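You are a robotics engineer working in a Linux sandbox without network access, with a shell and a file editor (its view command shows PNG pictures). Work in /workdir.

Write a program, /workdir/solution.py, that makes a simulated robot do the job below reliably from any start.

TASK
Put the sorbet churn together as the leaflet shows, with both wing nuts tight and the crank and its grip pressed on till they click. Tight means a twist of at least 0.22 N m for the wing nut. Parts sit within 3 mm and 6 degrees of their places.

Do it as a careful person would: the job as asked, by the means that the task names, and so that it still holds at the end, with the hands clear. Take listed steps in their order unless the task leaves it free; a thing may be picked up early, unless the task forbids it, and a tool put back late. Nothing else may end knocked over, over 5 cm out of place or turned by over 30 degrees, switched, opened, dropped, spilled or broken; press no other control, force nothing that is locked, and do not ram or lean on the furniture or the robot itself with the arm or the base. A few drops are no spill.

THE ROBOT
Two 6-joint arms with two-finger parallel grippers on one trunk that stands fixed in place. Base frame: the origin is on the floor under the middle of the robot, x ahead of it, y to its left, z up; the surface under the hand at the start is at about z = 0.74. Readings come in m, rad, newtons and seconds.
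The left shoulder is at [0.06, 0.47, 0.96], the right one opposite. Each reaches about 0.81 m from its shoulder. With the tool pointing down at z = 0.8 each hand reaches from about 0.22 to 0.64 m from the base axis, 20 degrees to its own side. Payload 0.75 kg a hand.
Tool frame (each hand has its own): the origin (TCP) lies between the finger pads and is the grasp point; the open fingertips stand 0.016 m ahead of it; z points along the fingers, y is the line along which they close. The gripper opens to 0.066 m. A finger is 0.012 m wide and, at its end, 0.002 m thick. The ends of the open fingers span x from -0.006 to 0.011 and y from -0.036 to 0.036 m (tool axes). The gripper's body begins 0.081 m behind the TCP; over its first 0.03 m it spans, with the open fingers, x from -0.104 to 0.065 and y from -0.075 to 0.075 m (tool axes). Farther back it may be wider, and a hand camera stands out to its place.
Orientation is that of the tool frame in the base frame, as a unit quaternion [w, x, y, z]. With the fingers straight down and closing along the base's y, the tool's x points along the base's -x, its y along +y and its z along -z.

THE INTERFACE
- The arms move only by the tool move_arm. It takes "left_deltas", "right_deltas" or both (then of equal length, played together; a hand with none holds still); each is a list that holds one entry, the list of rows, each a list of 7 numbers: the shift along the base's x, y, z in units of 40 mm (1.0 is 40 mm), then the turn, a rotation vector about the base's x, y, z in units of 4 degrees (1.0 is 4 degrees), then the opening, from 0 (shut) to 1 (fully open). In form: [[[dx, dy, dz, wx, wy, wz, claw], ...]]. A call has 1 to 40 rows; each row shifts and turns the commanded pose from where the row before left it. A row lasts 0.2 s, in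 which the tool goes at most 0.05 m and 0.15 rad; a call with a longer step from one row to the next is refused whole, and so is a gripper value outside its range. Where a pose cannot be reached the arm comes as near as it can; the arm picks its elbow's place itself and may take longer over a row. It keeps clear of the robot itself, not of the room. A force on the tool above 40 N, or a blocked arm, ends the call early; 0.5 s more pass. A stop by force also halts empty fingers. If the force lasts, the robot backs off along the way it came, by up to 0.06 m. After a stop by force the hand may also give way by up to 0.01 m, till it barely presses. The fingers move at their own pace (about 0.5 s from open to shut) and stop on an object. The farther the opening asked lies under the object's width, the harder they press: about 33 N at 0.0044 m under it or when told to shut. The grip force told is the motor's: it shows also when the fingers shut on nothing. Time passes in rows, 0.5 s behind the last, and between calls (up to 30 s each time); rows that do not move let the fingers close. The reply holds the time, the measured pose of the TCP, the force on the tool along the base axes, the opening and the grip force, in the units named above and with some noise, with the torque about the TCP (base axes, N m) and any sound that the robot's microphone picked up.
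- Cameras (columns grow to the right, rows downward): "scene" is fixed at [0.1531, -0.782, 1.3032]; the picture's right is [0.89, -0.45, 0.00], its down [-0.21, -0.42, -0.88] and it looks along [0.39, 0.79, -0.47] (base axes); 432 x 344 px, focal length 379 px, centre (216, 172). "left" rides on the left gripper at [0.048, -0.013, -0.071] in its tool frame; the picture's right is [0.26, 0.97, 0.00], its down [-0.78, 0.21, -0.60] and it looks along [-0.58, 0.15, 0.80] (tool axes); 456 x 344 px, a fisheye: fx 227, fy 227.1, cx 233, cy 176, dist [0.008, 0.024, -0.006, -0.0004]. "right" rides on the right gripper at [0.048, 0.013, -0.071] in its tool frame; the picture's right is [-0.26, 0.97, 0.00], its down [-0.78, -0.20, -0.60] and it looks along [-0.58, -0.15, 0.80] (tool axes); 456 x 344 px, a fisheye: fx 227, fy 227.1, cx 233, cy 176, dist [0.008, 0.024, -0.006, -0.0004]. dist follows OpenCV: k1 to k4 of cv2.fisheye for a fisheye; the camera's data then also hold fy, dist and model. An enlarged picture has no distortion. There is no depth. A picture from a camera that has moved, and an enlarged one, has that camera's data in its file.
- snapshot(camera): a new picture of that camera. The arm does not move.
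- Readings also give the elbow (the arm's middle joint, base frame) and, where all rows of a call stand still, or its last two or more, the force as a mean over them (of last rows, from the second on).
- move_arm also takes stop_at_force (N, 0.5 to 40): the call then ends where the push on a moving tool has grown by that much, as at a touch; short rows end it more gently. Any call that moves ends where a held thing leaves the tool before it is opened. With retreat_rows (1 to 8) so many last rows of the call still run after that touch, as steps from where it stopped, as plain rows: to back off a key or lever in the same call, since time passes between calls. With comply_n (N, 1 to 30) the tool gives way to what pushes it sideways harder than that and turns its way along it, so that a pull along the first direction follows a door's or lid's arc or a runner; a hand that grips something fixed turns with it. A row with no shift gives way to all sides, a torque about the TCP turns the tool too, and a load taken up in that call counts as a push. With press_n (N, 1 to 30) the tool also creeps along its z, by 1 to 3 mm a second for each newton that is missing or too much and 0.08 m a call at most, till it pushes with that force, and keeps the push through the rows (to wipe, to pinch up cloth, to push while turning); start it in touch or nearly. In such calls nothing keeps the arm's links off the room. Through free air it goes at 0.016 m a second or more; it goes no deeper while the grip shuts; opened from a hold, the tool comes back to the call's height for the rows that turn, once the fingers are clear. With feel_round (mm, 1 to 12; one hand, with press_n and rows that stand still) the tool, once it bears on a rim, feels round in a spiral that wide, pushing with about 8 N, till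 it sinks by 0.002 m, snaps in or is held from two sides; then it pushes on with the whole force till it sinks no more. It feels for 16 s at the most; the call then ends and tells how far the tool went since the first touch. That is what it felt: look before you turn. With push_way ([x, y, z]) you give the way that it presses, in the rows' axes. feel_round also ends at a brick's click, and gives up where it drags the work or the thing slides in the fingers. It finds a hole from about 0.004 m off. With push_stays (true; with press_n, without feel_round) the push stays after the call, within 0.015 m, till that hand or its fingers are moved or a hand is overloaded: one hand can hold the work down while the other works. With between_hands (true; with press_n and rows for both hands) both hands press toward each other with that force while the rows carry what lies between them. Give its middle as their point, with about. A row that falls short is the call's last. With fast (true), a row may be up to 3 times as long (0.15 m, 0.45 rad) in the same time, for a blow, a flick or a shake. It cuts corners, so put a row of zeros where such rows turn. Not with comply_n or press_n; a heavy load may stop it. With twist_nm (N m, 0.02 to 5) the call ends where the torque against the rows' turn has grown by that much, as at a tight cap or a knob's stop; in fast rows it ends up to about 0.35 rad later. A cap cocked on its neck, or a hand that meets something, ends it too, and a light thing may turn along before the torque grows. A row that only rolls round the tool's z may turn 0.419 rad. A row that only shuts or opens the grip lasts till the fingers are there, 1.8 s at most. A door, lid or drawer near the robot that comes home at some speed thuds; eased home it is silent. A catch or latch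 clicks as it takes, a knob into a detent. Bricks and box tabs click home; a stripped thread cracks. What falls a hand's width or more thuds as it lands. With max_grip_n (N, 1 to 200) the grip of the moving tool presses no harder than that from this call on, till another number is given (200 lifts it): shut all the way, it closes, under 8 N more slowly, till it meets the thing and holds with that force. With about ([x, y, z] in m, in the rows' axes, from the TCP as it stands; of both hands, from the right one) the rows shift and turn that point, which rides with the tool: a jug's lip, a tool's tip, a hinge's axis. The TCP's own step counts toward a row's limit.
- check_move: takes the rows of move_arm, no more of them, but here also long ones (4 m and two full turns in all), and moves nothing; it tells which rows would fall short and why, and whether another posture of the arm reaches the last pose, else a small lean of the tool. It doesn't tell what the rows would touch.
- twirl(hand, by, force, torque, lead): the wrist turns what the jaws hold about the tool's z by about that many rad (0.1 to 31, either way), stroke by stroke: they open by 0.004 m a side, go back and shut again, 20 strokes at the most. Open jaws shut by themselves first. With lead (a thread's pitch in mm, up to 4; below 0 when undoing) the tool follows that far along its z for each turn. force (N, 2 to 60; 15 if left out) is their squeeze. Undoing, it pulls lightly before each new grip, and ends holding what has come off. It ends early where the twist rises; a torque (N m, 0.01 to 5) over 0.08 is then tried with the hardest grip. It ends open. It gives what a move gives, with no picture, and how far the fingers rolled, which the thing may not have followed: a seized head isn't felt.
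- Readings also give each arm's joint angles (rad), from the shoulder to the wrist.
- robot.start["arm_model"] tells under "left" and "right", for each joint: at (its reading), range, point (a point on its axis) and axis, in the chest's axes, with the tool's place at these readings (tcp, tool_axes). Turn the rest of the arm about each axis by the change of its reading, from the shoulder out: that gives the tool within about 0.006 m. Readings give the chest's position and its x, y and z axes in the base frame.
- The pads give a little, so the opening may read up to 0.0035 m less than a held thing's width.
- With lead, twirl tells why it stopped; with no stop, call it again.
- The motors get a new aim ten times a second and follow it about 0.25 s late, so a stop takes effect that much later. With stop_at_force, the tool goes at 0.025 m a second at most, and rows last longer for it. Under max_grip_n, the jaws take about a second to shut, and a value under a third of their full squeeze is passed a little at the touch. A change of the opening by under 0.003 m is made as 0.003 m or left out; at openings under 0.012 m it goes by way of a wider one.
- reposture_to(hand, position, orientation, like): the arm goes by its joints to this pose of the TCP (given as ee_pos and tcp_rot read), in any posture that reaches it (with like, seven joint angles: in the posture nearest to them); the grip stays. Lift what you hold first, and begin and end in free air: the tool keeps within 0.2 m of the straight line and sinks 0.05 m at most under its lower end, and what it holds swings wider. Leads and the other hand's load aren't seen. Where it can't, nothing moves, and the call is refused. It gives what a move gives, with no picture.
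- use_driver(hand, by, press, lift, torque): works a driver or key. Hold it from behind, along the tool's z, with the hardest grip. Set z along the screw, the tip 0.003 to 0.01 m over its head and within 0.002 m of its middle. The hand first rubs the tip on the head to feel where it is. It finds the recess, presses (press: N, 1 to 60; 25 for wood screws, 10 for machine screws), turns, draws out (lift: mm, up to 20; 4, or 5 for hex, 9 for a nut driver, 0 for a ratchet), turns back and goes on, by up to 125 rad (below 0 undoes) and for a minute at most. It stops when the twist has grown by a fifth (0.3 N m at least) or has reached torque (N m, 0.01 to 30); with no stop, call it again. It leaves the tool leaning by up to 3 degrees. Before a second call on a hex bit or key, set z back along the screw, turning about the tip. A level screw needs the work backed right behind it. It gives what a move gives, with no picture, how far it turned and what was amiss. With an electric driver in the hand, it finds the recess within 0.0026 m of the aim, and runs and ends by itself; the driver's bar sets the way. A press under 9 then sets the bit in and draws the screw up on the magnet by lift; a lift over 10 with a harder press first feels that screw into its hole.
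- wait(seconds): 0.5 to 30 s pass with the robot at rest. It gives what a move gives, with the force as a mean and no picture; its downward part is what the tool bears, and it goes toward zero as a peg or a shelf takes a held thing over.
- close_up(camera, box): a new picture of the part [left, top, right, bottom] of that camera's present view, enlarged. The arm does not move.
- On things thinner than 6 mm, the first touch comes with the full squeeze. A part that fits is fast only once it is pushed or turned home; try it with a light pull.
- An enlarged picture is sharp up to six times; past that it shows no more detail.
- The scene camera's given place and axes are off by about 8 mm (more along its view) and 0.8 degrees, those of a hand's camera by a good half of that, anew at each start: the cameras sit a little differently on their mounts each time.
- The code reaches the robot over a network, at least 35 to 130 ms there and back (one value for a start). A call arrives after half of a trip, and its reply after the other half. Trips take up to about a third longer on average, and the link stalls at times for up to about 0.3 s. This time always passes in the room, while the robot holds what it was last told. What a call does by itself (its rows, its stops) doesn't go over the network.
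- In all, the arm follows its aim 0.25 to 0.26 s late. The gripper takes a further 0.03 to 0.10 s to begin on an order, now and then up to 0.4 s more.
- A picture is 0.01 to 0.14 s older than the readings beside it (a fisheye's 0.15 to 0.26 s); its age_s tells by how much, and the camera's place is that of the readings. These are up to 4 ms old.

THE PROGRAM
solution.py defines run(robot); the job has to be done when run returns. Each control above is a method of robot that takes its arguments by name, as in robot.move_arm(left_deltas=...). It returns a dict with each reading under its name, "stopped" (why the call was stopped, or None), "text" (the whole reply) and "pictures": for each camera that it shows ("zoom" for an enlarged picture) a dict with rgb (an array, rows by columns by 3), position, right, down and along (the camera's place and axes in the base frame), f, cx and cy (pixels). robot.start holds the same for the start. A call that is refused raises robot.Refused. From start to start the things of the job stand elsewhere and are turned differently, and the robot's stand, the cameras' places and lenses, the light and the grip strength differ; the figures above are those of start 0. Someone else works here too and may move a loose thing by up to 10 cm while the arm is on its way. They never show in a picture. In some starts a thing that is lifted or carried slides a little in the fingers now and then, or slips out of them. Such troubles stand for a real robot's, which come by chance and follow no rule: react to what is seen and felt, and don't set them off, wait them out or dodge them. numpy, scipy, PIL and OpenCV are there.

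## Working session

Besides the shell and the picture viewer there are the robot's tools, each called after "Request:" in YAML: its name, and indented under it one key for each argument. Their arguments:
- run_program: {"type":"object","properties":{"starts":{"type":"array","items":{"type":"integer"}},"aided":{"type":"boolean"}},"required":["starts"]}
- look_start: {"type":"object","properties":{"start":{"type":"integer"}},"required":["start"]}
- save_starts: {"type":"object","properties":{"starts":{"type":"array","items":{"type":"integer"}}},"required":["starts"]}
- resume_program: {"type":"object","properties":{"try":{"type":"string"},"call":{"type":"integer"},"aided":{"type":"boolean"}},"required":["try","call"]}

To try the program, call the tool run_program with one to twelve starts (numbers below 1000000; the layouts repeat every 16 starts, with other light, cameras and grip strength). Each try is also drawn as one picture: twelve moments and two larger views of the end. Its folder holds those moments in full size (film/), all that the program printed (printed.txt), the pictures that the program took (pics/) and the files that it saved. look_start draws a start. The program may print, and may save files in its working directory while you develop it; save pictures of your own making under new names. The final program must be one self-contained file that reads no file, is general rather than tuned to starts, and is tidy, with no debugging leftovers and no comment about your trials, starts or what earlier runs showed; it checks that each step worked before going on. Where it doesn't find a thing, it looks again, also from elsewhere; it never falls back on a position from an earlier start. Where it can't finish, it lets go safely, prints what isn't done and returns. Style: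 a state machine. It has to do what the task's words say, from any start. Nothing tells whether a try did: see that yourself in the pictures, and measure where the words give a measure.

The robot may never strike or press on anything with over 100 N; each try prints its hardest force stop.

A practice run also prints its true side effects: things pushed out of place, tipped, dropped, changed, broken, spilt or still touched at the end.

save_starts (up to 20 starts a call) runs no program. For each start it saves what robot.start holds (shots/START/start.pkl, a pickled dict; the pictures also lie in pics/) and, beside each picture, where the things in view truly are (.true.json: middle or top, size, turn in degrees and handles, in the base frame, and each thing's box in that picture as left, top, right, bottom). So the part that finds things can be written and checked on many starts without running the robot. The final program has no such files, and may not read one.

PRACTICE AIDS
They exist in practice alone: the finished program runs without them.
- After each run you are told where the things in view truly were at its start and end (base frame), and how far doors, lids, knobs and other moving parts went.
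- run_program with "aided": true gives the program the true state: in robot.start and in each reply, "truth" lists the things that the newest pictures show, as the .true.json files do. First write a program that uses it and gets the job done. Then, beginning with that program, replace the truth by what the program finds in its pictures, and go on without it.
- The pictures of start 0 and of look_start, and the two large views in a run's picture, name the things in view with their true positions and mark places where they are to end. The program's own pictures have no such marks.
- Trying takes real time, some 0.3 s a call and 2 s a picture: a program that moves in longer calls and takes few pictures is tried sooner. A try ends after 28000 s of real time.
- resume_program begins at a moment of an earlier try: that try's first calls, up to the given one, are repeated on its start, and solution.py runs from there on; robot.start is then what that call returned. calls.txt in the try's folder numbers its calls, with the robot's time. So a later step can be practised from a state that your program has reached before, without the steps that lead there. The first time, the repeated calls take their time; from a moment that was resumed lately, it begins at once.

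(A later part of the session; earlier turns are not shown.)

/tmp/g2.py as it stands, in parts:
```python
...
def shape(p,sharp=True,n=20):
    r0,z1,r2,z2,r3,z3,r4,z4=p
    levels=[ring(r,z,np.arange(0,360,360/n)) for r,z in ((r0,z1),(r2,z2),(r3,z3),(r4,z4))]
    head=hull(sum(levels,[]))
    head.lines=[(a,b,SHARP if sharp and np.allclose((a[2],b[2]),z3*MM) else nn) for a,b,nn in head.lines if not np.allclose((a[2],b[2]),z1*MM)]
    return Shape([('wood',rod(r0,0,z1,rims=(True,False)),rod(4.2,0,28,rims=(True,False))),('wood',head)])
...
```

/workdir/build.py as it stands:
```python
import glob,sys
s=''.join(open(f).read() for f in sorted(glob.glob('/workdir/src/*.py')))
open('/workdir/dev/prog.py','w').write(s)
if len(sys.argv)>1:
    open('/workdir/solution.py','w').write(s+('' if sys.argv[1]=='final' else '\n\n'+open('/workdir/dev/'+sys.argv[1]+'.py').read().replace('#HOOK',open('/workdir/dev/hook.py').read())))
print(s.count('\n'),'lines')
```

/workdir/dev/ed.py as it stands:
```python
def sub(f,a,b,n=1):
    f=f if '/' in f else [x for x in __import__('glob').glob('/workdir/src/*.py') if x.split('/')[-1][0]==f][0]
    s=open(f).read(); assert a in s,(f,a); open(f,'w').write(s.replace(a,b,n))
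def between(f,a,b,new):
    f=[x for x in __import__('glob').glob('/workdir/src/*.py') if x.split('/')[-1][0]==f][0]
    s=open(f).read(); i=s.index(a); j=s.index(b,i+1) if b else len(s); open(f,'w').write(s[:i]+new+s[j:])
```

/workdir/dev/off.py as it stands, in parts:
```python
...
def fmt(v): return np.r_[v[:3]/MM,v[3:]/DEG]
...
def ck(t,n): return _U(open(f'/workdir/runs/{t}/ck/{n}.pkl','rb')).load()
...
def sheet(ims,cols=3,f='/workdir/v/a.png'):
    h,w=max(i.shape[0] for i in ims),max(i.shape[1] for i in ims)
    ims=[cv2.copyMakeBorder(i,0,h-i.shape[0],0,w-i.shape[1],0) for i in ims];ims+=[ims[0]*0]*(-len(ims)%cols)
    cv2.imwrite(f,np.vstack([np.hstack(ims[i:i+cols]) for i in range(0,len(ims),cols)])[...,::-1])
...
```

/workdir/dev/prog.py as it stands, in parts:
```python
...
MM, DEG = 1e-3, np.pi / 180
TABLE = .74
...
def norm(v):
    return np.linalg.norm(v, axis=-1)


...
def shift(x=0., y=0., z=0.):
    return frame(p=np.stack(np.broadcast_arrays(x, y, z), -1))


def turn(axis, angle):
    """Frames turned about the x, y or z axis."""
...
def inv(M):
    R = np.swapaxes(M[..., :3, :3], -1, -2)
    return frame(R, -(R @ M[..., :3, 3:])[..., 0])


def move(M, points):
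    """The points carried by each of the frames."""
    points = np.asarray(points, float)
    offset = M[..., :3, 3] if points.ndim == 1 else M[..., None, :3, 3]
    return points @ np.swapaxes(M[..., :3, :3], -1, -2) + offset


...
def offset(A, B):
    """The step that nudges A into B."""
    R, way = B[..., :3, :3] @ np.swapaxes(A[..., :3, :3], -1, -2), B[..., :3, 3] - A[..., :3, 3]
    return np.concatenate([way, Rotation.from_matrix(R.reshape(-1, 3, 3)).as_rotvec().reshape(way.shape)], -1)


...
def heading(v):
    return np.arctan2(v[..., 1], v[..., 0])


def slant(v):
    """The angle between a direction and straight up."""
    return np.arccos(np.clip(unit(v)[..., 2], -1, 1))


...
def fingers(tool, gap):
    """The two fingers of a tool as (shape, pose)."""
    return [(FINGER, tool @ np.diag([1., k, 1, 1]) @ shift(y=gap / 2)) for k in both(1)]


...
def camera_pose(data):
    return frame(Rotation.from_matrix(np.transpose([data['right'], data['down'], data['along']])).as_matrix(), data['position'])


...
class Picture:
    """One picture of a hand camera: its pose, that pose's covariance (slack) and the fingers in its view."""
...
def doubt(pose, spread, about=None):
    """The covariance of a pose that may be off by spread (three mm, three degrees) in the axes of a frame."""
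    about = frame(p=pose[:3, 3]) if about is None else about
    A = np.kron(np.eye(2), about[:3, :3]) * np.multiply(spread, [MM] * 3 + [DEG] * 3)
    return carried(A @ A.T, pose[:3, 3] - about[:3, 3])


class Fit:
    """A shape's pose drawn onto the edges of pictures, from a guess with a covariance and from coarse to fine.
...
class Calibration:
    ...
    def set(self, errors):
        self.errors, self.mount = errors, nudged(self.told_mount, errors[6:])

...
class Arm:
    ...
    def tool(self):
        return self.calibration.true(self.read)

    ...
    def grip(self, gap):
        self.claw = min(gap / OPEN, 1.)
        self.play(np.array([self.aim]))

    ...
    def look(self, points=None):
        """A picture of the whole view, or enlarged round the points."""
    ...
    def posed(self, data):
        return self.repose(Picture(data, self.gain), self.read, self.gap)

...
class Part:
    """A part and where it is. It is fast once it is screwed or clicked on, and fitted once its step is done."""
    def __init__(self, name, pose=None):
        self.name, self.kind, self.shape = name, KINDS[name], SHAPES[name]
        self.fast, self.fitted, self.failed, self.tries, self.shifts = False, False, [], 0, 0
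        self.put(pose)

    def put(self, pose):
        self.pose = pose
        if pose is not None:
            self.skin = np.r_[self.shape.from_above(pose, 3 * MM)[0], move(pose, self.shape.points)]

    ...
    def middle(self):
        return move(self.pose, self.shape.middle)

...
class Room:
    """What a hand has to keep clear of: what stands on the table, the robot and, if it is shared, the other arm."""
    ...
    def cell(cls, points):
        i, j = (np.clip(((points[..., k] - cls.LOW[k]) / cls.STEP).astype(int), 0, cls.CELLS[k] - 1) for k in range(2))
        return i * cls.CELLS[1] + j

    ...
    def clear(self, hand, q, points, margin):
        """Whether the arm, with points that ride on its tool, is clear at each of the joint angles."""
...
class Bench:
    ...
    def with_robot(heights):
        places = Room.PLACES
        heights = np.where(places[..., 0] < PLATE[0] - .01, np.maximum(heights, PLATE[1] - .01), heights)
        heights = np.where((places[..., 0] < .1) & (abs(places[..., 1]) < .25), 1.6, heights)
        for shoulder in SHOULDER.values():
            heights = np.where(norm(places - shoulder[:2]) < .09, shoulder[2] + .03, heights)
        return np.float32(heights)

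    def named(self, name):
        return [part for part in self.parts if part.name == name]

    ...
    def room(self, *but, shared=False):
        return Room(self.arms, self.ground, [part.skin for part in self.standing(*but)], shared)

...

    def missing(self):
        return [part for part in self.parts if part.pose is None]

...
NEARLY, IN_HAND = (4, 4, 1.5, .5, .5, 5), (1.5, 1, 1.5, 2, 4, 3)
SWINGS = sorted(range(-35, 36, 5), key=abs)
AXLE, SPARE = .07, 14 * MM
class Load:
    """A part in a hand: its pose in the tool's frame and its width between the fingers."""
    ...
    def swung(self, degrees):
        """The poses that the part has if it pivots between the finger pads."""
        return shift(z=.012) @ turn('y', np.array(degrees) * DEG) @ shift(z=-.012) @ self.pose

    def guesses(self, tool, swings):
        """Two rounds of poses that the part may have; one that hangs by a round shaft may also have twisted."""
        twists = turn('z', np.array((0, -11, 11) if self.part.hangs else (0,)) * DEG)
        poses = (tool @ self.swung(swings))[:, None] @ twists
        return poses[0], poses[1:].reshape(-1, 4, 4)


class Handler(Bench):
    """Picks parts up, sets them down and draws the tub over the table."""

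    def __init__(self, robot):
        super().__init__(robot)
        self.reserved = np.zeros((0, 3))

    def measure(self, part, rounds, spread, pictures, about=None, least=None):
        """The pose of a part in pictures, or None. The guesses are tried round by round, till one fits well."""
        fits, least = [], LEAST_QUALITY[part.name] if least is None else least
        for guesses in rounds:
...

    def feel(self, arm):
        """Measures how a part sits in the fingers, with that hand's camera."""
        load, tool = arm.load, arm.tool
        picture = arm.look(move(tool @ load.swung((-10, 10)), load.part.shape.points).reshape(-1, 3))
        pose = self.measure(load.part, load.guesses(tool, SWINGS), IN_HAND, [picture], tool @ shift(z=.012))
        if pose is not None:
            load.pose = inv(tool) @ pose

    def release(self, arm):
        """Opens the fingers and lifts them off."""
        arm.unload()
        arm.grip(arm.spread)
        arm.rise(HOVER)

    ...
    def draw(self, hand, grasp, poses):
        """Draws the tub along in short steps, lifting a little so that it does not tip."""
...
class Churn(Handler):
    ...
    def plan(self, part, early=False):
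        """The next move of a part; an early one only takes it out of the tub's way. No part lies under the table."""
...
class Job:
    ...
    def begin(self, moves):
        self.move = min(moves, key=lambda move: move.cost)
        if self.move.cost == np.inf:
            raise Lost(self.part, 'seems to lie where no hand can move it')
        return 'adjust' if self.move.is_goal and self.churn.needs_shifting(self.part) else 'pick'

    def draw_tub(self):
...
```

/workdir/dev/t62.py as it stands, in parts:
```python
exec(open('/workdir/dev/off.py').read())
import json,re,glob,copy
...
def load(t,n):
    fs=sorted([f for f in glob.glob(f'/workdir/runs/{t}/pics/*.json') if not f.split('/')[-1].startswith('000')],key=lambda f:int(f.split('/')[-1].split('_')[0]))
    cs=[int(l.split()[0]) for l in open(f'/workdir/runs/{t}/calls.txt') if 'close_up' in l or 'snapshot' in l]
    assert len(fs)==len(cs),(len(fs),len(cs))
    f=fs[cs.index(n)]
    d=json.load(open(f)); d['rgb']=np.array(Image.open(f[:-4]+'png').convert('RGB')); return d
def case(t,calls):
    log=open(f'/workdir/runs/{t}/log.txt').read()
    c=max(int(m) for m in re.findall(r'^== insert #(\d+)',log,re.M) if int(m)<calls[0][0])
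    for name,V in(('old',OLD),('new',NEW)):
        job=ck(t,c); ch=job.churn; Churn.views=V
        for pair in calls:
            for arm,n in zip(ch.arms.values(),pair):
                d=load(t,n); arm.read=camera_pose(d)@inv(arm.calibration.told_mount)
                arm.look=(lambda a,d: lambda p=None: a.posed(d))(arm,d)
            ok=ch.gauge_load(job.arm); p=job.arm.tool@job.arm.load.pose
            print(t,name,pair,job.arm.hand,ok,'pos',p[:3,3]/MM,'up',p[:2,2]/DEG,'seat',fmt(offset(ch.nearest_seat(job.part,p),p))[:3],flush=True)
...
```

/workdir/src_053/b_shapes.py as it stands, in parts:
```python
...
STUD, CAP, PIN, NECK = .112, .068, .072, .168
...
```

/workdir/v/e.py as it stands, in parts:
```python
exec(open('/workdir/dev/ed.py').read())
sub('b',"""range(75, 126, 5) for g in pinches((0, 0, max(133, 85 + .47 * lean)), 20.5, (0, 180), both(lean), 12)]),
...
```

View /workdir/v/a.png

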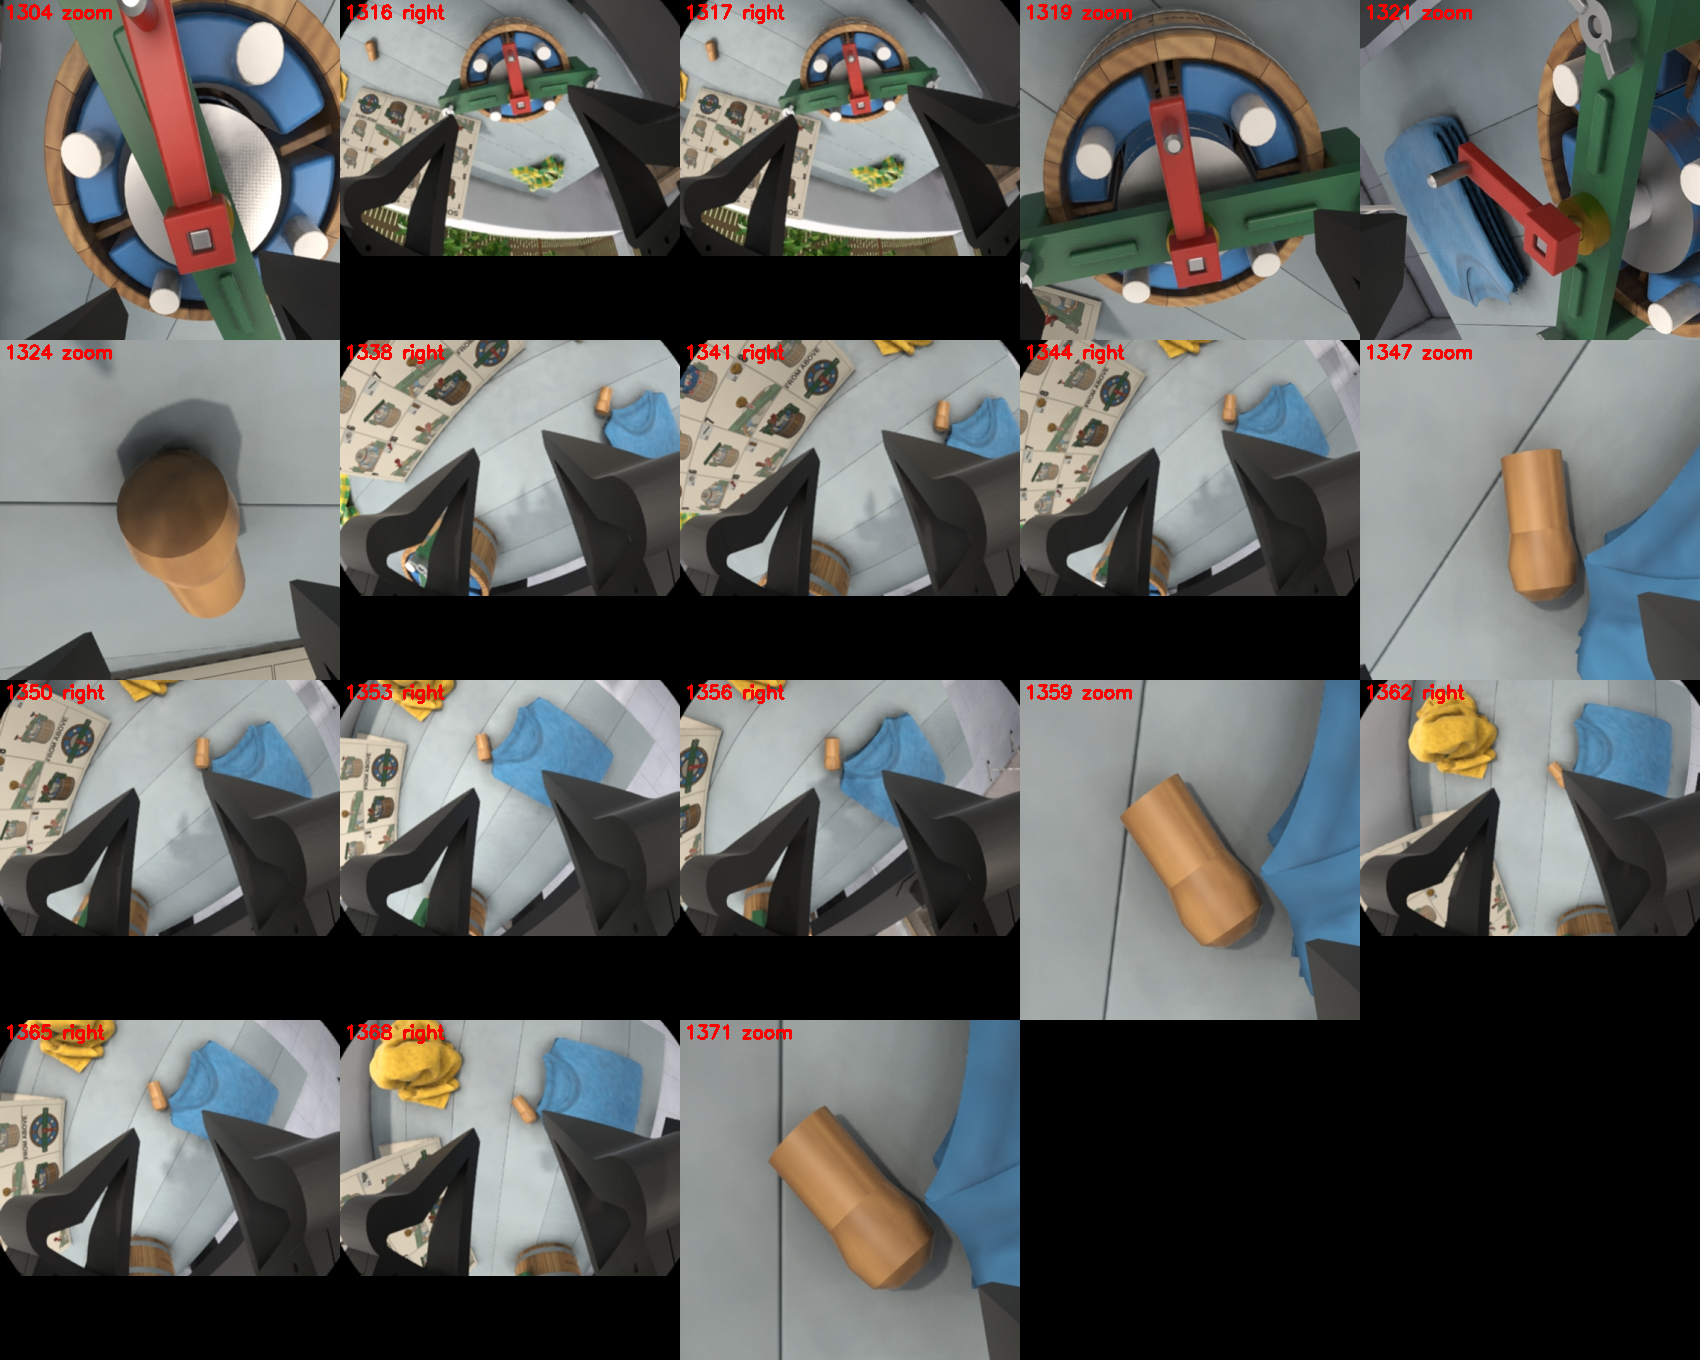

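```bash
cd /workdir && cat > dev/t64.py <<'E'
exec(open('/workdir/dev/t62.py').read().split("if __name__")[0])
import time
t='053_start107'
job=ck('052_start91',int(re.findall(r'^== insert #(\d+)',open('/workdir/runs/052_start91/log.txt').read(),re.M)[5]))
arm=job.churn.arms['left']; print(job.part.name, job.move.hand, job.move.grasp.round(3), arm.load.pose.round(3))
# nominal mount of this start
d0=json.load(open(f'/workdir/runs/{t}/pics/000_left.json')) if os.path.exists(f'/workdir/runs/{t}/pics/000_left.json') else None
mount=arm.calibration.told_mount
part=job.part
for n in (506,516,521):
    d=load(t,n); p=Picture(d,1); tool=camera_pose(d)@inv(mount); p.pose=camera_pose(d); p.fingers=fingers(tool,.0115)
    L_=Load(part,arm.load.pose,.013)
    base=max(L_.swung(range(-180,180)),key=lambda pose:(tool@pose)[2,2]); L_.pose=base
    res=[];t0=time.time()
    for s in range(-40,41,5):
        row=[]
        for w in range(-88,89,11):
            g=tool@L_.swung([s])[0]@turn('z',w*DEG)
            f=Fit(part.shape,g,doubt(g,IN_HAND,tool@shift(z=.012)),[p]); row.append(f.quality); res.append((f.quality,s,w,f.pose))
        print(n,'%4d'%s,' '.join('%2d'%(100*q) for q in row))
    b=max(res,key=lambda r:r[0]); print(n,b[:3],'slant',slant(b[3][:3,2])/DEG,time.time()-t0,flush=True)
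E
cat > dev/t65.py <<'E'
exec(open('/workdir/dev/off.py').read())
import re,time
for t in ('052_start92','051_start76'):
    log=open(f'/workdir/runs/{t}/log.txt').read()
    n=int(re.findall(r'^== pick grip.*#(\d+)',log,re.M)[0])
    job=ck(t,n); ch=job.churn; g=ch.named('grip')[0]
    rest=g.kind.rests[0]
    print(t,n,'axis at rest',rest[:3,2],'now',g.middle/MM, heading(g.pose[:,2])/DEG)
    pose=turn('z',60*DEG-heading(rest[:,2]))@rest
    pose=shift(.51,-.548,TABLE)@shift(*-move(pose,g.shape.middle)*(1,1,0))@pose
    g.put(pose); t0=time.time(); m=ch.plan(g); print(m.cost,time.time()-t0)
    im=np.dstack([np.clip((ch.room().heights-TABLE)*900,0,255)]*3).astype(np.uint8); im.reshape(-1,3)[Room.cell(g.skin)]=(0,0,255)
    cv2.imwrite(f'/workdir/v/m{t[-2:]}.png',cv2.resize(im[60:290,40:420][::-1,::-1],None,fx=2,fy=2,interpolation=0))
cv2.imwrite('/workdir/v/a.png',np.vstack([cv2.imread(f'/workdir/v/m{k}.png') for k in (92,76)]))
E
(timeout 200 python3 dev/t64.py > /tmp/o1 2>&1 & timeout 200 python3 dev/t65.py > /tmp/o2 2>&1; wait); cat /tmp/o1 /tmp/o2
```

```text
dasher left [[ 0.   1.   0.  -0. ]
 [ 0.  -0.   1.  -0. ]
 [ 1.   0.  -0.   0.2]
 [ 0.   0.   0.   1. ]] [[ 0.2  1.   0.2 -0. ]
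 [ 1.  -0.2  0.  -0. ]
 [ 0.   0.2 -1.   0.2]
 [ 0.   0.   0.   1. ]]
506  -40 10  8  5  6  9 11 18 22 18 13  9  9 10 14  9 11  9
506  -35 14  9  7  5  7 15 20 26 28 17  7 12 11  9 11 14 10
506  -30 20 16 10  4  4 11 20 15  9  8  8  7  9 11 10 18 17
506  -25 23 11  9  7  5  7  8 12 10 11 12  5  6 15 23 23 23
506  -20 28 17 12 12  9 11 13 13  9 12  9 10  9 13 22 24 31
506  -15 28 17 18 11  9 14 15 13 11 10  8 10  9 10 19 26 28
506  -10 24 24 18 13 11 12 19 18 12 12  9  8  6 11 12 25 24
506   -5 23 22 18 16 16 21 44 15 17 10 10  8  7 10 16 17 22
506    0 22 21 17 10 15 21 27 28 14 10 10  8  8  9 16 17 21
506    5 20 17 18  8 13 12 17 14 10  9 10  8  7  7 12 14 17
506   10 20 13  6  8  9 13 13  9  9 10  6  6  8  8 10 11 15
506   15 12 11  5  5  7  7  8  6  6  8  7  7  6  6 11 11 11
506   20 13  7  5  5  7  7  7  5  6  6  5  5  4  5 10 10 10
506   25 12  7  6  4  4  4  4  4  4  5  3  4  4  5  5  5  8
506   30 10  6  5  4  4  5  5  5  6  5  4  4  4  6  5  9  8
506   35 10  5  5  5  4  5  4  4  4  5  4  5  8  7  7  7  8
506   40 11  7  5  5  4  4  4  4  4  5  4  5  7  6  7  7  9
506 (np.float64(0.44711611972403886), -5, -22) slant 5.869493441904812 16.531153678894043
516  -40 19 18 13 13 19 20 23 19 15 10 12 15 11 11 16 18 20
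516  -35 20 19 12 14 18 20 27 18 15 15 12 12  9  7 12 14 18
516  -30 16  7  8 10 11 16 20 16 14 12 12 10 11  9 12 13 14
516  -25 13  9  8  8 12 12 15 14 11  8  9 11  9  9 13 14 13
516  -20 17 10 11 10 11  9 12 12  9  9 10  7 11 10  9 11 17
516  -15 19 12 12 11 12 10 10 10 10  8 10  9  8  9 12 12 18
516  -10 18 13 11 13 11 12 12 11 11 10  7  9 10  9 11 10 18
516   -5 22 14 12 13 13 10 12 11 12 10  8 10 11 10 11 12 22
516    0 23 17 11 14 12 14 12 12 11 10  9  9 12 11 12 12 23
516    5 22 17 13 14 11 10 14 10 10 11  7 10 13 13 11 12 22
516   10 17 17 15  8 13 11 10 12 10  8  8  9 12 13 12 11 19
516   15 15 18 18 12 13 10 10 10 11 10  8 11 12 14 14 13 18
516   20 18 19 14 10 11  9 10 10 11  9  9  9 12 14 13 14 17
516   25 17 15 14 11  9  9  9 10 13 10  9  9 11 12 14 12 17
516   30 15 16 14 11  9  9 10 11 11 14 10 10 11  9 13 13 16
516   35 17 15 11 11 12 10 10 11 11 14 12 11 11  9 14 14 16
516   40 16 19 11 15 12 13 12 12 13 14 13 14 12 14 14 15 15
516 (np.float64(0.27079151308434224), -35, -22) slant 36.59323679888397 14.37183690071106
521  -40 26 20 21 15 13 23 24 21 18 13 12 11 11 13 21 21 27
521  -35 24 20 18 13 17 23 30 25 20 12 13 10 13 12 18 20 23
521  -30 23 19  9 12 14 19 21 24 15 13 11 10  9 11 19 20 23
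521  -25 20 13 12 11 12 14 14 15 13 10  8  9  8 10 22 23 23
521  -20 21 16 10 10 10 12 12 11  9  9  7  8 10 10 21 19 19
521  -15 18 15 12 10  9 11  9  9  8  8  6  7  6  7 18 16 19
521  -10 19 14 11 10  7  8  9  9  8  8 10  8  8  9 16 15 15
521   -5 16 12  9  8  7  9 11 12 10 10 12 10 10 10 13 16 16
521    0 15 10 11  8 11  8 11 12 12 13 10 11 12 10 14 16 16
521    5 21 10 12 10 12 12 11 11 11 11 16 13 15 13 16 14 19
521   10 23 10  9 11  9 10 11 11 11 10 11 10 16 13 11 15 18
521   15 20 14 17 13 11 12 11 14 10 10 14 13 15 13 13 19 18
521   20 15 15 16 15  9 12 14 12 11 13 11 14 14 15 12 20 18
521   25 15 13 15 15 12 15 13 12 11 13 12 15 14 15 14 21 19
521   30 20 15 16 12 16 12 12 13 12 13 12 15 13 14 17 28 22
521   35 20 22 17 16 17 12 13 11 11 14 13 13 14 15 17 24 21
521   40 21 21 14 15 13 12 13 11 13 11 17 13 13 14 18 17 19
521 (np.float64(0.3050749012748129), -35, -22) slant 35.331034852524006 10.488340616226196
052_start92 1254 axis at rest [ 1.  -0.   0.1] now [ 538.2 -445.   753.6] -151.02349347413949
inf 0.11568665504455566
051_start76 1233 axis at rest [ 1.  -0.   0.1] now [ 537.4 -445.4  751.9] -151.13680121664157
inf 0.0887291431427002
```

View /workdir/v/a.png

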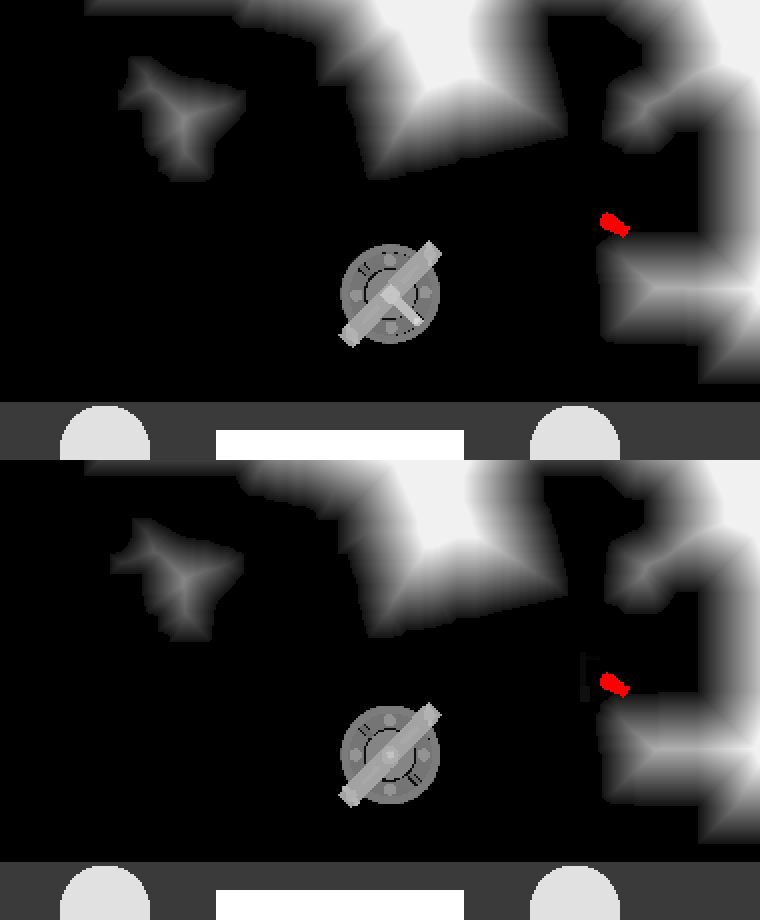

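```bash
cd /workdir && cat > dev/t64.py <<'E'
exec(open('/workdir/dev/t62.py').read().split("if __name__")[0])
import time
t='053_start107'
job=ck('052_start91',int(re.findall(r'^== insert #(\d+)',open('/workdir/runs/052_start91/log.txt').read(),re.M)[5]))
arm=job.churn.arms['left']
mount=arm.calibration.told_mount
part=job.part; ims=[]
for n in map(int,sys.argv[2:]):
    d=load(t,n); p=Picture(d,1); tool=camera_pose(d)@inv(mount); p.pose=camera_pose(d); p.fingers=fingers(tool,.0115)
    L_=Load(part,inv(job.move.grasp),.013)
    ang=max(range(-180,180),key=lambda a:(tool@L_.swung([a])[0])[2,2]); L_.pose=L_.swung([ang])[0]
    print(n,'upright at',ang,'tool z',tool[:3,2].round(2)*100,'y',tool[:3,1].round(2)*100)
    res=[];t0=time.time()
    for s in (range(-50,-24,5) if n>510 else range(-15,6,5)):
        row=[]
        for w in range(-55,1,11):
            g=tool@L_.swung([s])[0]@turn('z',w*DEG)
            f=Fit(part.shape,g,doubt(g,IN_HAND,tool@shift(z=.012)),[p]); row.append(f.quality); res.append((f.quality,s,w,f.pose,g))
        print(n,'%4d'%s,' '.join('%2d'%(100*q) for q in row))
    b=max(res,key=lambda r:r[0]); print(n,b[:3],'slant',slant(b[3][:3,2])/DEG,fmt(offset(inv(tool)@b[4],inv(tool)@b[3])),flush=True)
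    g=b[3]
    for _ in range(3):
        f=Fit(part.shape,g,doubt(g,IN_HAND,tool@shift(z=.012)),[p]); g=f.pose; print('  again',round(f.quality,2),fmt(offset(inv(tool)@b[4],inv(tool)@g)),'neck',move(inv(tool)@g,(0,0,NECK))/MM)
    ims+=[draw(p,[(part.shape,b[3])]),draw(p,[(part.shape,g)])]
sheet(ims,4,f'/workdir/v/b{sys.argv[1]}.png')
E
(python3 dev/t64.py 1 506 516 > /tmp/o1 2>&1 & python3 dev/t64.py 2 521 533 > /tmp/o2 2>&1; wait); cat /tmp/o1 /tmp/o2; python3 -c "
import cv2,numpy as np;cv2.imwrite('/workdir/v/a.png',np.vstack([cv2.imread(f'/workdir/v/b{k}.png') for k in (1,2)]))"; grep -n "NECK" src/b_shapes.py | head -4
```

```text
506 upright at 92 tool z [   3.    4. -100.] y [-31.  95.   3.]
506  -15 14 10 10 12 13 11
506  -10 16 12 13 12 14 15
506   -5 18 16 15 22 35 16
506    0 20  9 13 25 28 26
506    5  7  7 12 15 18 13
506 (np.float64(0.35767964447926387), -5, -11) slant 5.595310734537458 [ 4.2 -2.8  5.3  0.2 -0.   0.4]
  again 0.46 [ 3.2 -2.2  7.9 -0.3 -0.3  0.4] neck [ 5.5 -2.9 20. ]
  again 0.47 [ 3.1 -2.2  8.2 -0.2 -0.3  0.1] neck [ 5.4 -2.9 20.3]
  again 0.47 [ 3.1 -2.2  8.1 -0.3 -0.3  0.3] neck [ 5.4 -2.9 20.2]
516 upright at 146 tool z [ 40. -72. -56.] y [89. 45.  6.]
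516  -50 15 10 14 13 15 14
516  -45 14 13 14 18 14 15
516  -40 13 13 22 22 19 19
516  -35 12 12 17 19 27 21
516  -30  7 10 10 20 21 15
516  -25 13 10 14 11 16 12
516 (np.float64(0.27534254036940303), -35, -11) slant 36.868422157254706 [-4.6 -2.8  3.9  1.2 -2.2  1.3]
  again 0.28 [-4.6 -2.   4.5  0.3 -2.1  1.3] neck [ 2.6 -2.4 13.9]
  again 0.27 [-4.7 -0.9  4.6 -0.1 -2.1  1.3] neck [ 2.5 -2.6 13.9]
  again 0.28 [-4.7 -0.8  4.3 -0.2 -2.2  1.4] neck [ 2.7 -2.8 13.6]
521 upright at 144 tool z [ -1. -81. -58.] y [100.  -4.   3.]
521  -50 18 11 12 14 13 14
521  -45 20 12 16 16 17 17
521  -40 20 13 13 24 25 21
521  -35 18 10 22 23 29 25
521  -30  9  9 14 20 21 21
521  -25 10  9 10 12 13 16
521 (np.float64(0.2956787327253075), -35, -11) slant 35.59421668233551 [ 0.1 -3.9  3.   1.5 -0.2  1.5]
  again 0.29 [-0.3 -1.5  4.2  0.2 -0.3  1.6] neck [ 1.9 -2.5 15.5]
  again 0.3 [-0.2 -1.3  4.8  0.  -0.1  1.6] neck [ 1.5 -2.8 16.2]
  again 0.3 [-0.2 -1.4  4.6  0.1 -0.2  1.6] neck [ 1.7 -2.7 16. ]
533 upright at 144 tool z [ -1. -81. -58.] y [100.  -4.   3.]
533  -50 12 10 10 15 15 13
533  -45 15 12 15 16 17 17
533  -40 15 12 14 22 23 17
533  -35 15 11 18 20 25 22
533  -30  7  8 14 17 18 20
533  -25  8 11 14 13 16 13
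533 (np.float64(0.2564431358218869), -35, -11) slant 34.98622028988452 [ 1.3 -3.5  3.3  1.3  0.3  1.7]
  again 0.26 [ 1.3 -3.5  5.5  1.1  0.4  1.7] neck [ 1.7 -2.2 17.4]
  again 0.29 [ 1.5 -4.   6.7  1.4  0.7  1.9] neck [ 1.1 -1.9 18.9]
  again 0.27 [ 1.8 -4.   7.5  1.4  1.   1.8] neck [ 0.3 -2.  20. ]
186:STUD, CAP, PIN, NECK = .112, .068, .072, .168
269:    Kind('dasher', 2, [(0, 1, 0)], [], pinches((0, 0, NECK / MM), 13, (90,), range(-130, 131, 5), 13.5), swings=True),
```

View /workdir/v/a.png

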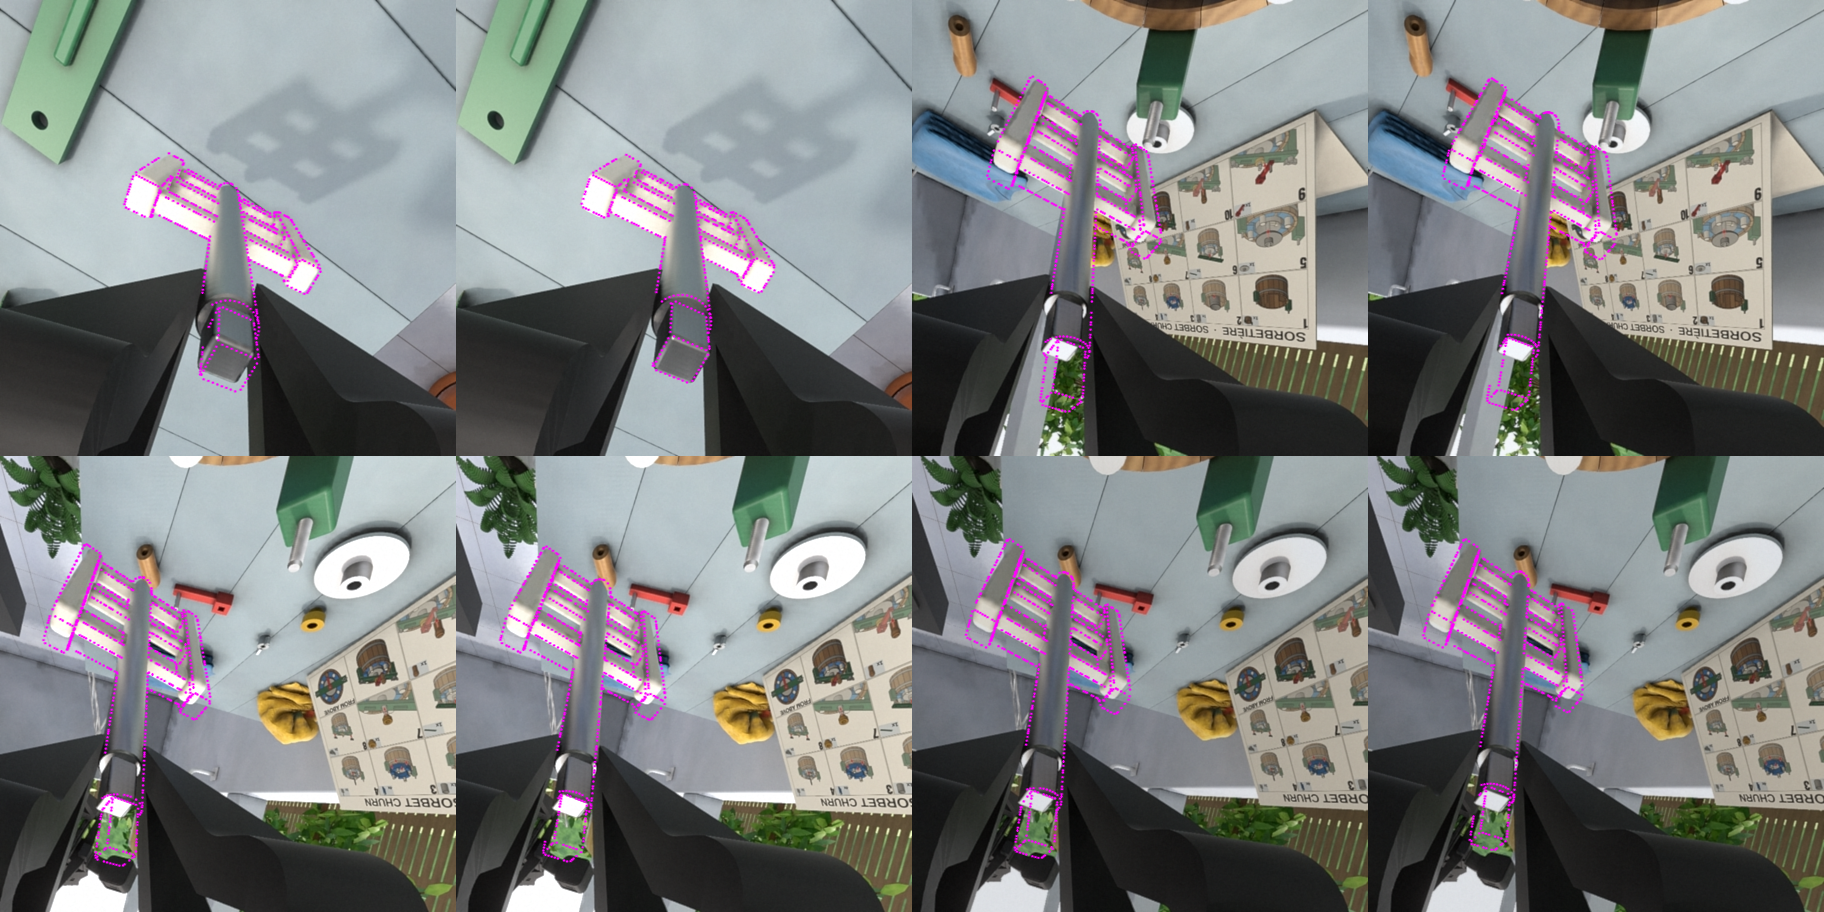

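```bash
cd /workdir && cat > /tmp/e2.py <<'E'
exec(open('/workdir/dev/ed.py').read())
between('g','    def guesses(self, tool, swings):','\n\nclass Handler','''    def guesses(self, tool, swings, slides=()):
        """Rounds of poses that the part may have; one that hangs by a round shaft may also have twisted and slid (mm)."""
        twists = turn('z', np.array((0, -11, 11) if self.part.hangs else (0,)) * DEG)
        poses = ((tool @ self.swung(swings))[:, None] @ twists).reshape(-1, 4, 4)
        return poses[:len(twists)], poses[len(twists):], *(poses @ shift(z=-slide * MM) for slide in slides)
''')
between('g','    def feel(self, arm):','    def release(','''    def feel(self, arm):
        """Measures how a part sits in the fingers, with that hand's camera."""
        load, tool = arm.load, arm.tool
        picture = arm.look(move(tool @ load.swung((-10, 10)), load.part.shape.points).reshape(-1, 3))
        rounds = load.guesses(tool, SWINGS, SLIDES) if load.part.hangs else load.guesses(tool, SWINGS[:15])
        pose = self.measure(load.part, rounds, IN_HAND, [picture], tool @ shift(z=.012))
        if pose is not None:
            load.pose = inv(tool) @ pose

''')
sub('g',"SWINGS = sorted(range(-35, 36, 5), key=abs)","SWINGS, SLIDES = sorted(range(-45, 46, 5), key=abs), (6, 12, 18, 24, -6)")
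sub('f','''    def missing(self):
''','''    def look_over(self, part):
        """Takes the unknown things between the robot and a part to be low, as the part shows over them.

        Each time, they are taken to end a little farther from it.
        """
        way, part.berth = Room.PLACES - part.middle[:2], part.berth + 8 * MM
        near = (norm(way) < .25) & (way[..., 0] < .03) | (norm(way) < part.berth)
        low = TABLE - 2 * MM + np.clip(3 * (norm(way) - part.berth), 0, .05)
        self.ground = self.with_robot(np.where(near, np.minimum(self.ground, low), self.ground))

    def missing(self):
''')
sub('e',"        self.fast, self.fitted, self.failed, self.tries, self.shifts = False, False, [], 0, 0\n","        self.fast, self.fitted, self.failed, self.tries, self.shifts, self.berth = False, False, [], 0, 0, 8 * MM\n")
sub('i',"""        if self.move.cost == np.inf:
            raise Lost""","""        if self.move.cost == np.inf:
            if self.mishaps[self.part]:
                self.churn.look_over(self.part)
            raise Lost""")
E
python3 /tmp/e2.py; python3 build.py
cat > dev/t66.py <<'E'
exec(open('/workdir/dev/t62.py').read().split("if __name__")[0])
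import time
t='053_start107'
job=ck('052_start91',int(re.findall(r'^== insert #(\d+)',open('/workdir/runs/052_start91/log.txt').read(),re.M)[5]))
ch=job.churn; arm=ch.arms['left']; arm.calibration.set(np.zeros(12)); part=job.part; ims=[]
ch.parts=[part]; arm.load=Load(part,inv(job.move.grasp),.013); arm.gap=.0115
Q=[];_f=Fit.__init__
def _g(s,*a,**k): _f(s,*a,**k); Q.append(s.quality)
Fit.__init__=_g
for n in (506,516,521,533):
    d=load(t,n); arm.read=camera_pose(d)@inv(arm.calibration.told_mount); arm.look=lambda p=None: arm.posed(d); arm.gain=1
    if n<520: arm.load.pose = max(arm.load.swung(range(-180, 180)), key=lambda pose: (arm.tool @ pose)[2, 2])
    Q.clear(); t0=time.time(); ch.feel(arm); p=arm.tool@arm.load.pose
    print(n,len(Q),round(max(Q),2),'slant',slant(p[:3,2])/DEG,'pads at',move(inv(arm.load.pose),(0,0,.012))/MM,time.time()-t0,flush=True)
    ims.append(draw(arm.look(),[(part.shape,p)]))
sheet(ims,4)
E
cat > dev/t65.py <<'E'
exec(open('/workdir/dev/off.py').read())
import re,time
Part.berth=8*MM
for t,(x,y,a) in (('052_start92',(.51,-.548,-120)),('051_start76',(.51,-.548,-120)),('052_start92',(.51,-.548,60)),('052_start92',(.40,-.505,0)),('052_start92',(.40,-.505,90)),('052_start92',(.497,-.60,90)),('052_start92',(.61,-.3,100))):
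    log=open(f'/workdir/runs/{t}/log.txt').read()
    n=int(re.findall(r'^== pick grip.*#(\d+)',log,re.M)[0])
    job=ck(t,n); ch=job.churn; g=ch.named('grip')[0]
    rest=g.kind.rests[0]
    pose=turn('z',(a+180)*DEG-heading(rest[:,2]))@rest
    pose=shift(x,y,TABLE)@shift(*-move(pose,g.shape.middle)*(1,1,0))@pose
    g.put(pose)
    for k in range(5):
        t0=time.time(); m=ch.plan(g)
        print(t,x,y,a,k,round(m.cost,1),m.is_goal,'width',m.width,'lean',round(slant(-(g.pose@m.grasp)[:3,2])/DEG),m.pose[:2,3]/MM,round(time.time()-t0,1),flush=True)
        if m.cost<np.inf: break
        ch.look_over(g)
E
(timeout 200 python3 dev/t66.py > /tmp/o1 2>&1 & timeout 250 python3 dev/t65.py > /tmp/o2 2>&1; wait); cat /tmp/o1 /tmp/o2
```

```text
2502 lines
506 114 0.46 slant 5.868594838000127 pads at [  3.9  -5.  176.2] 6.274724006652832
516 57 0.5 slant 39.32707950313028 pads at [  4.   -4.3 183.5] 3.21576189994812
521 3 0.55 slant 38.30657541953916 pads at [  3.7  -3.5 184.7] 0.17924737930297852
533 3 0.48 slant 37.79285997668313 pads at [  3.7  -3.4 184.8] 0.18787693977355957
052_start92 0.51 -0.548 -120 0 inf True width 0.0225 lean 176 [ 320.4 -152.6] 0.1
052_start92 0.51 -0.548 -120 1 inf True width 0.0225 lean 176 [ 320.4 -152.6] 0.1
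052_start92 0.51 -0.548 -120 2 inf True width 0.0225 lean 176 [ 320.4 -152.6] 0.1
052_start92 0.51 -0.548 -120 3 3.3 True width 0.0225 lean 46 [ 320.4 -152.6] 0.1
051_start76 0.51 -0.548 -120 0 inf True width 0.0225 lean 176 [438.3 -77.2] 0.1
051_start76 0.51 -0.548 -120 1 inf True width 0.0225 lean 176 [438.3 -77.2] 0.1
051_start76 0.51 -0.548 -120 2 inf True width 0.0225 lean 176 [438.3 -77.2] 0.1
051_start76 0.51 -0.548 -120 3 3.3 True width 0.0225 lean 46 [438.3 -77.2] 0.1
052_start92 0.51 -0.548 60 0 18.2 False width 0.0235 lean 28 [ 503.6 -469.6] 20.5
052_start92 0.4 -0.505 0 0 inf True width 0.0225 lean 176 [ 320.4 -152.6] 0.1
052_start92 0.4 -0.505 0 1 inf True width 0.0225 lean 176 [ 320.4 -152.6] 0.1
052_start92 0.4 -0.505 0 2 inf True width 0.0225 lean 176 [ 320.4 -152.6] 0.1
052_start92 0.4 -0.505 0 3 8.0 True width 0.0225 lean 16 [ 320.4 -152.6] 7.4
052_start92 0.4 -0.505 90 0 18.3 False width 0.0235 lean 28 [ 570.  -306.7] 16.8
052_start92 0.497 -0.6 90 0 inf True width 0.0225 lean 176 [ 320.4 -152.6] 0.1
052_start92 0.497 -0.6 90 1 inf True width 0.0225 lean 176 [ 320.4 -152.6] 0.1
052_start92 0.497 -0.6 90 2 inf True width 0.0225 lean 176 [ 320.4 -152.6] 0.1
052_start92 0.497 -0.6 90 3 6.2 False width 0.0225 lean 1 [ 380.4 -501.6] 5.2
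052_start92 0.61 -0.3 100 0 4.8 True width 0.0225 lean 31 [ 320.4 -152.6] 5.9
```

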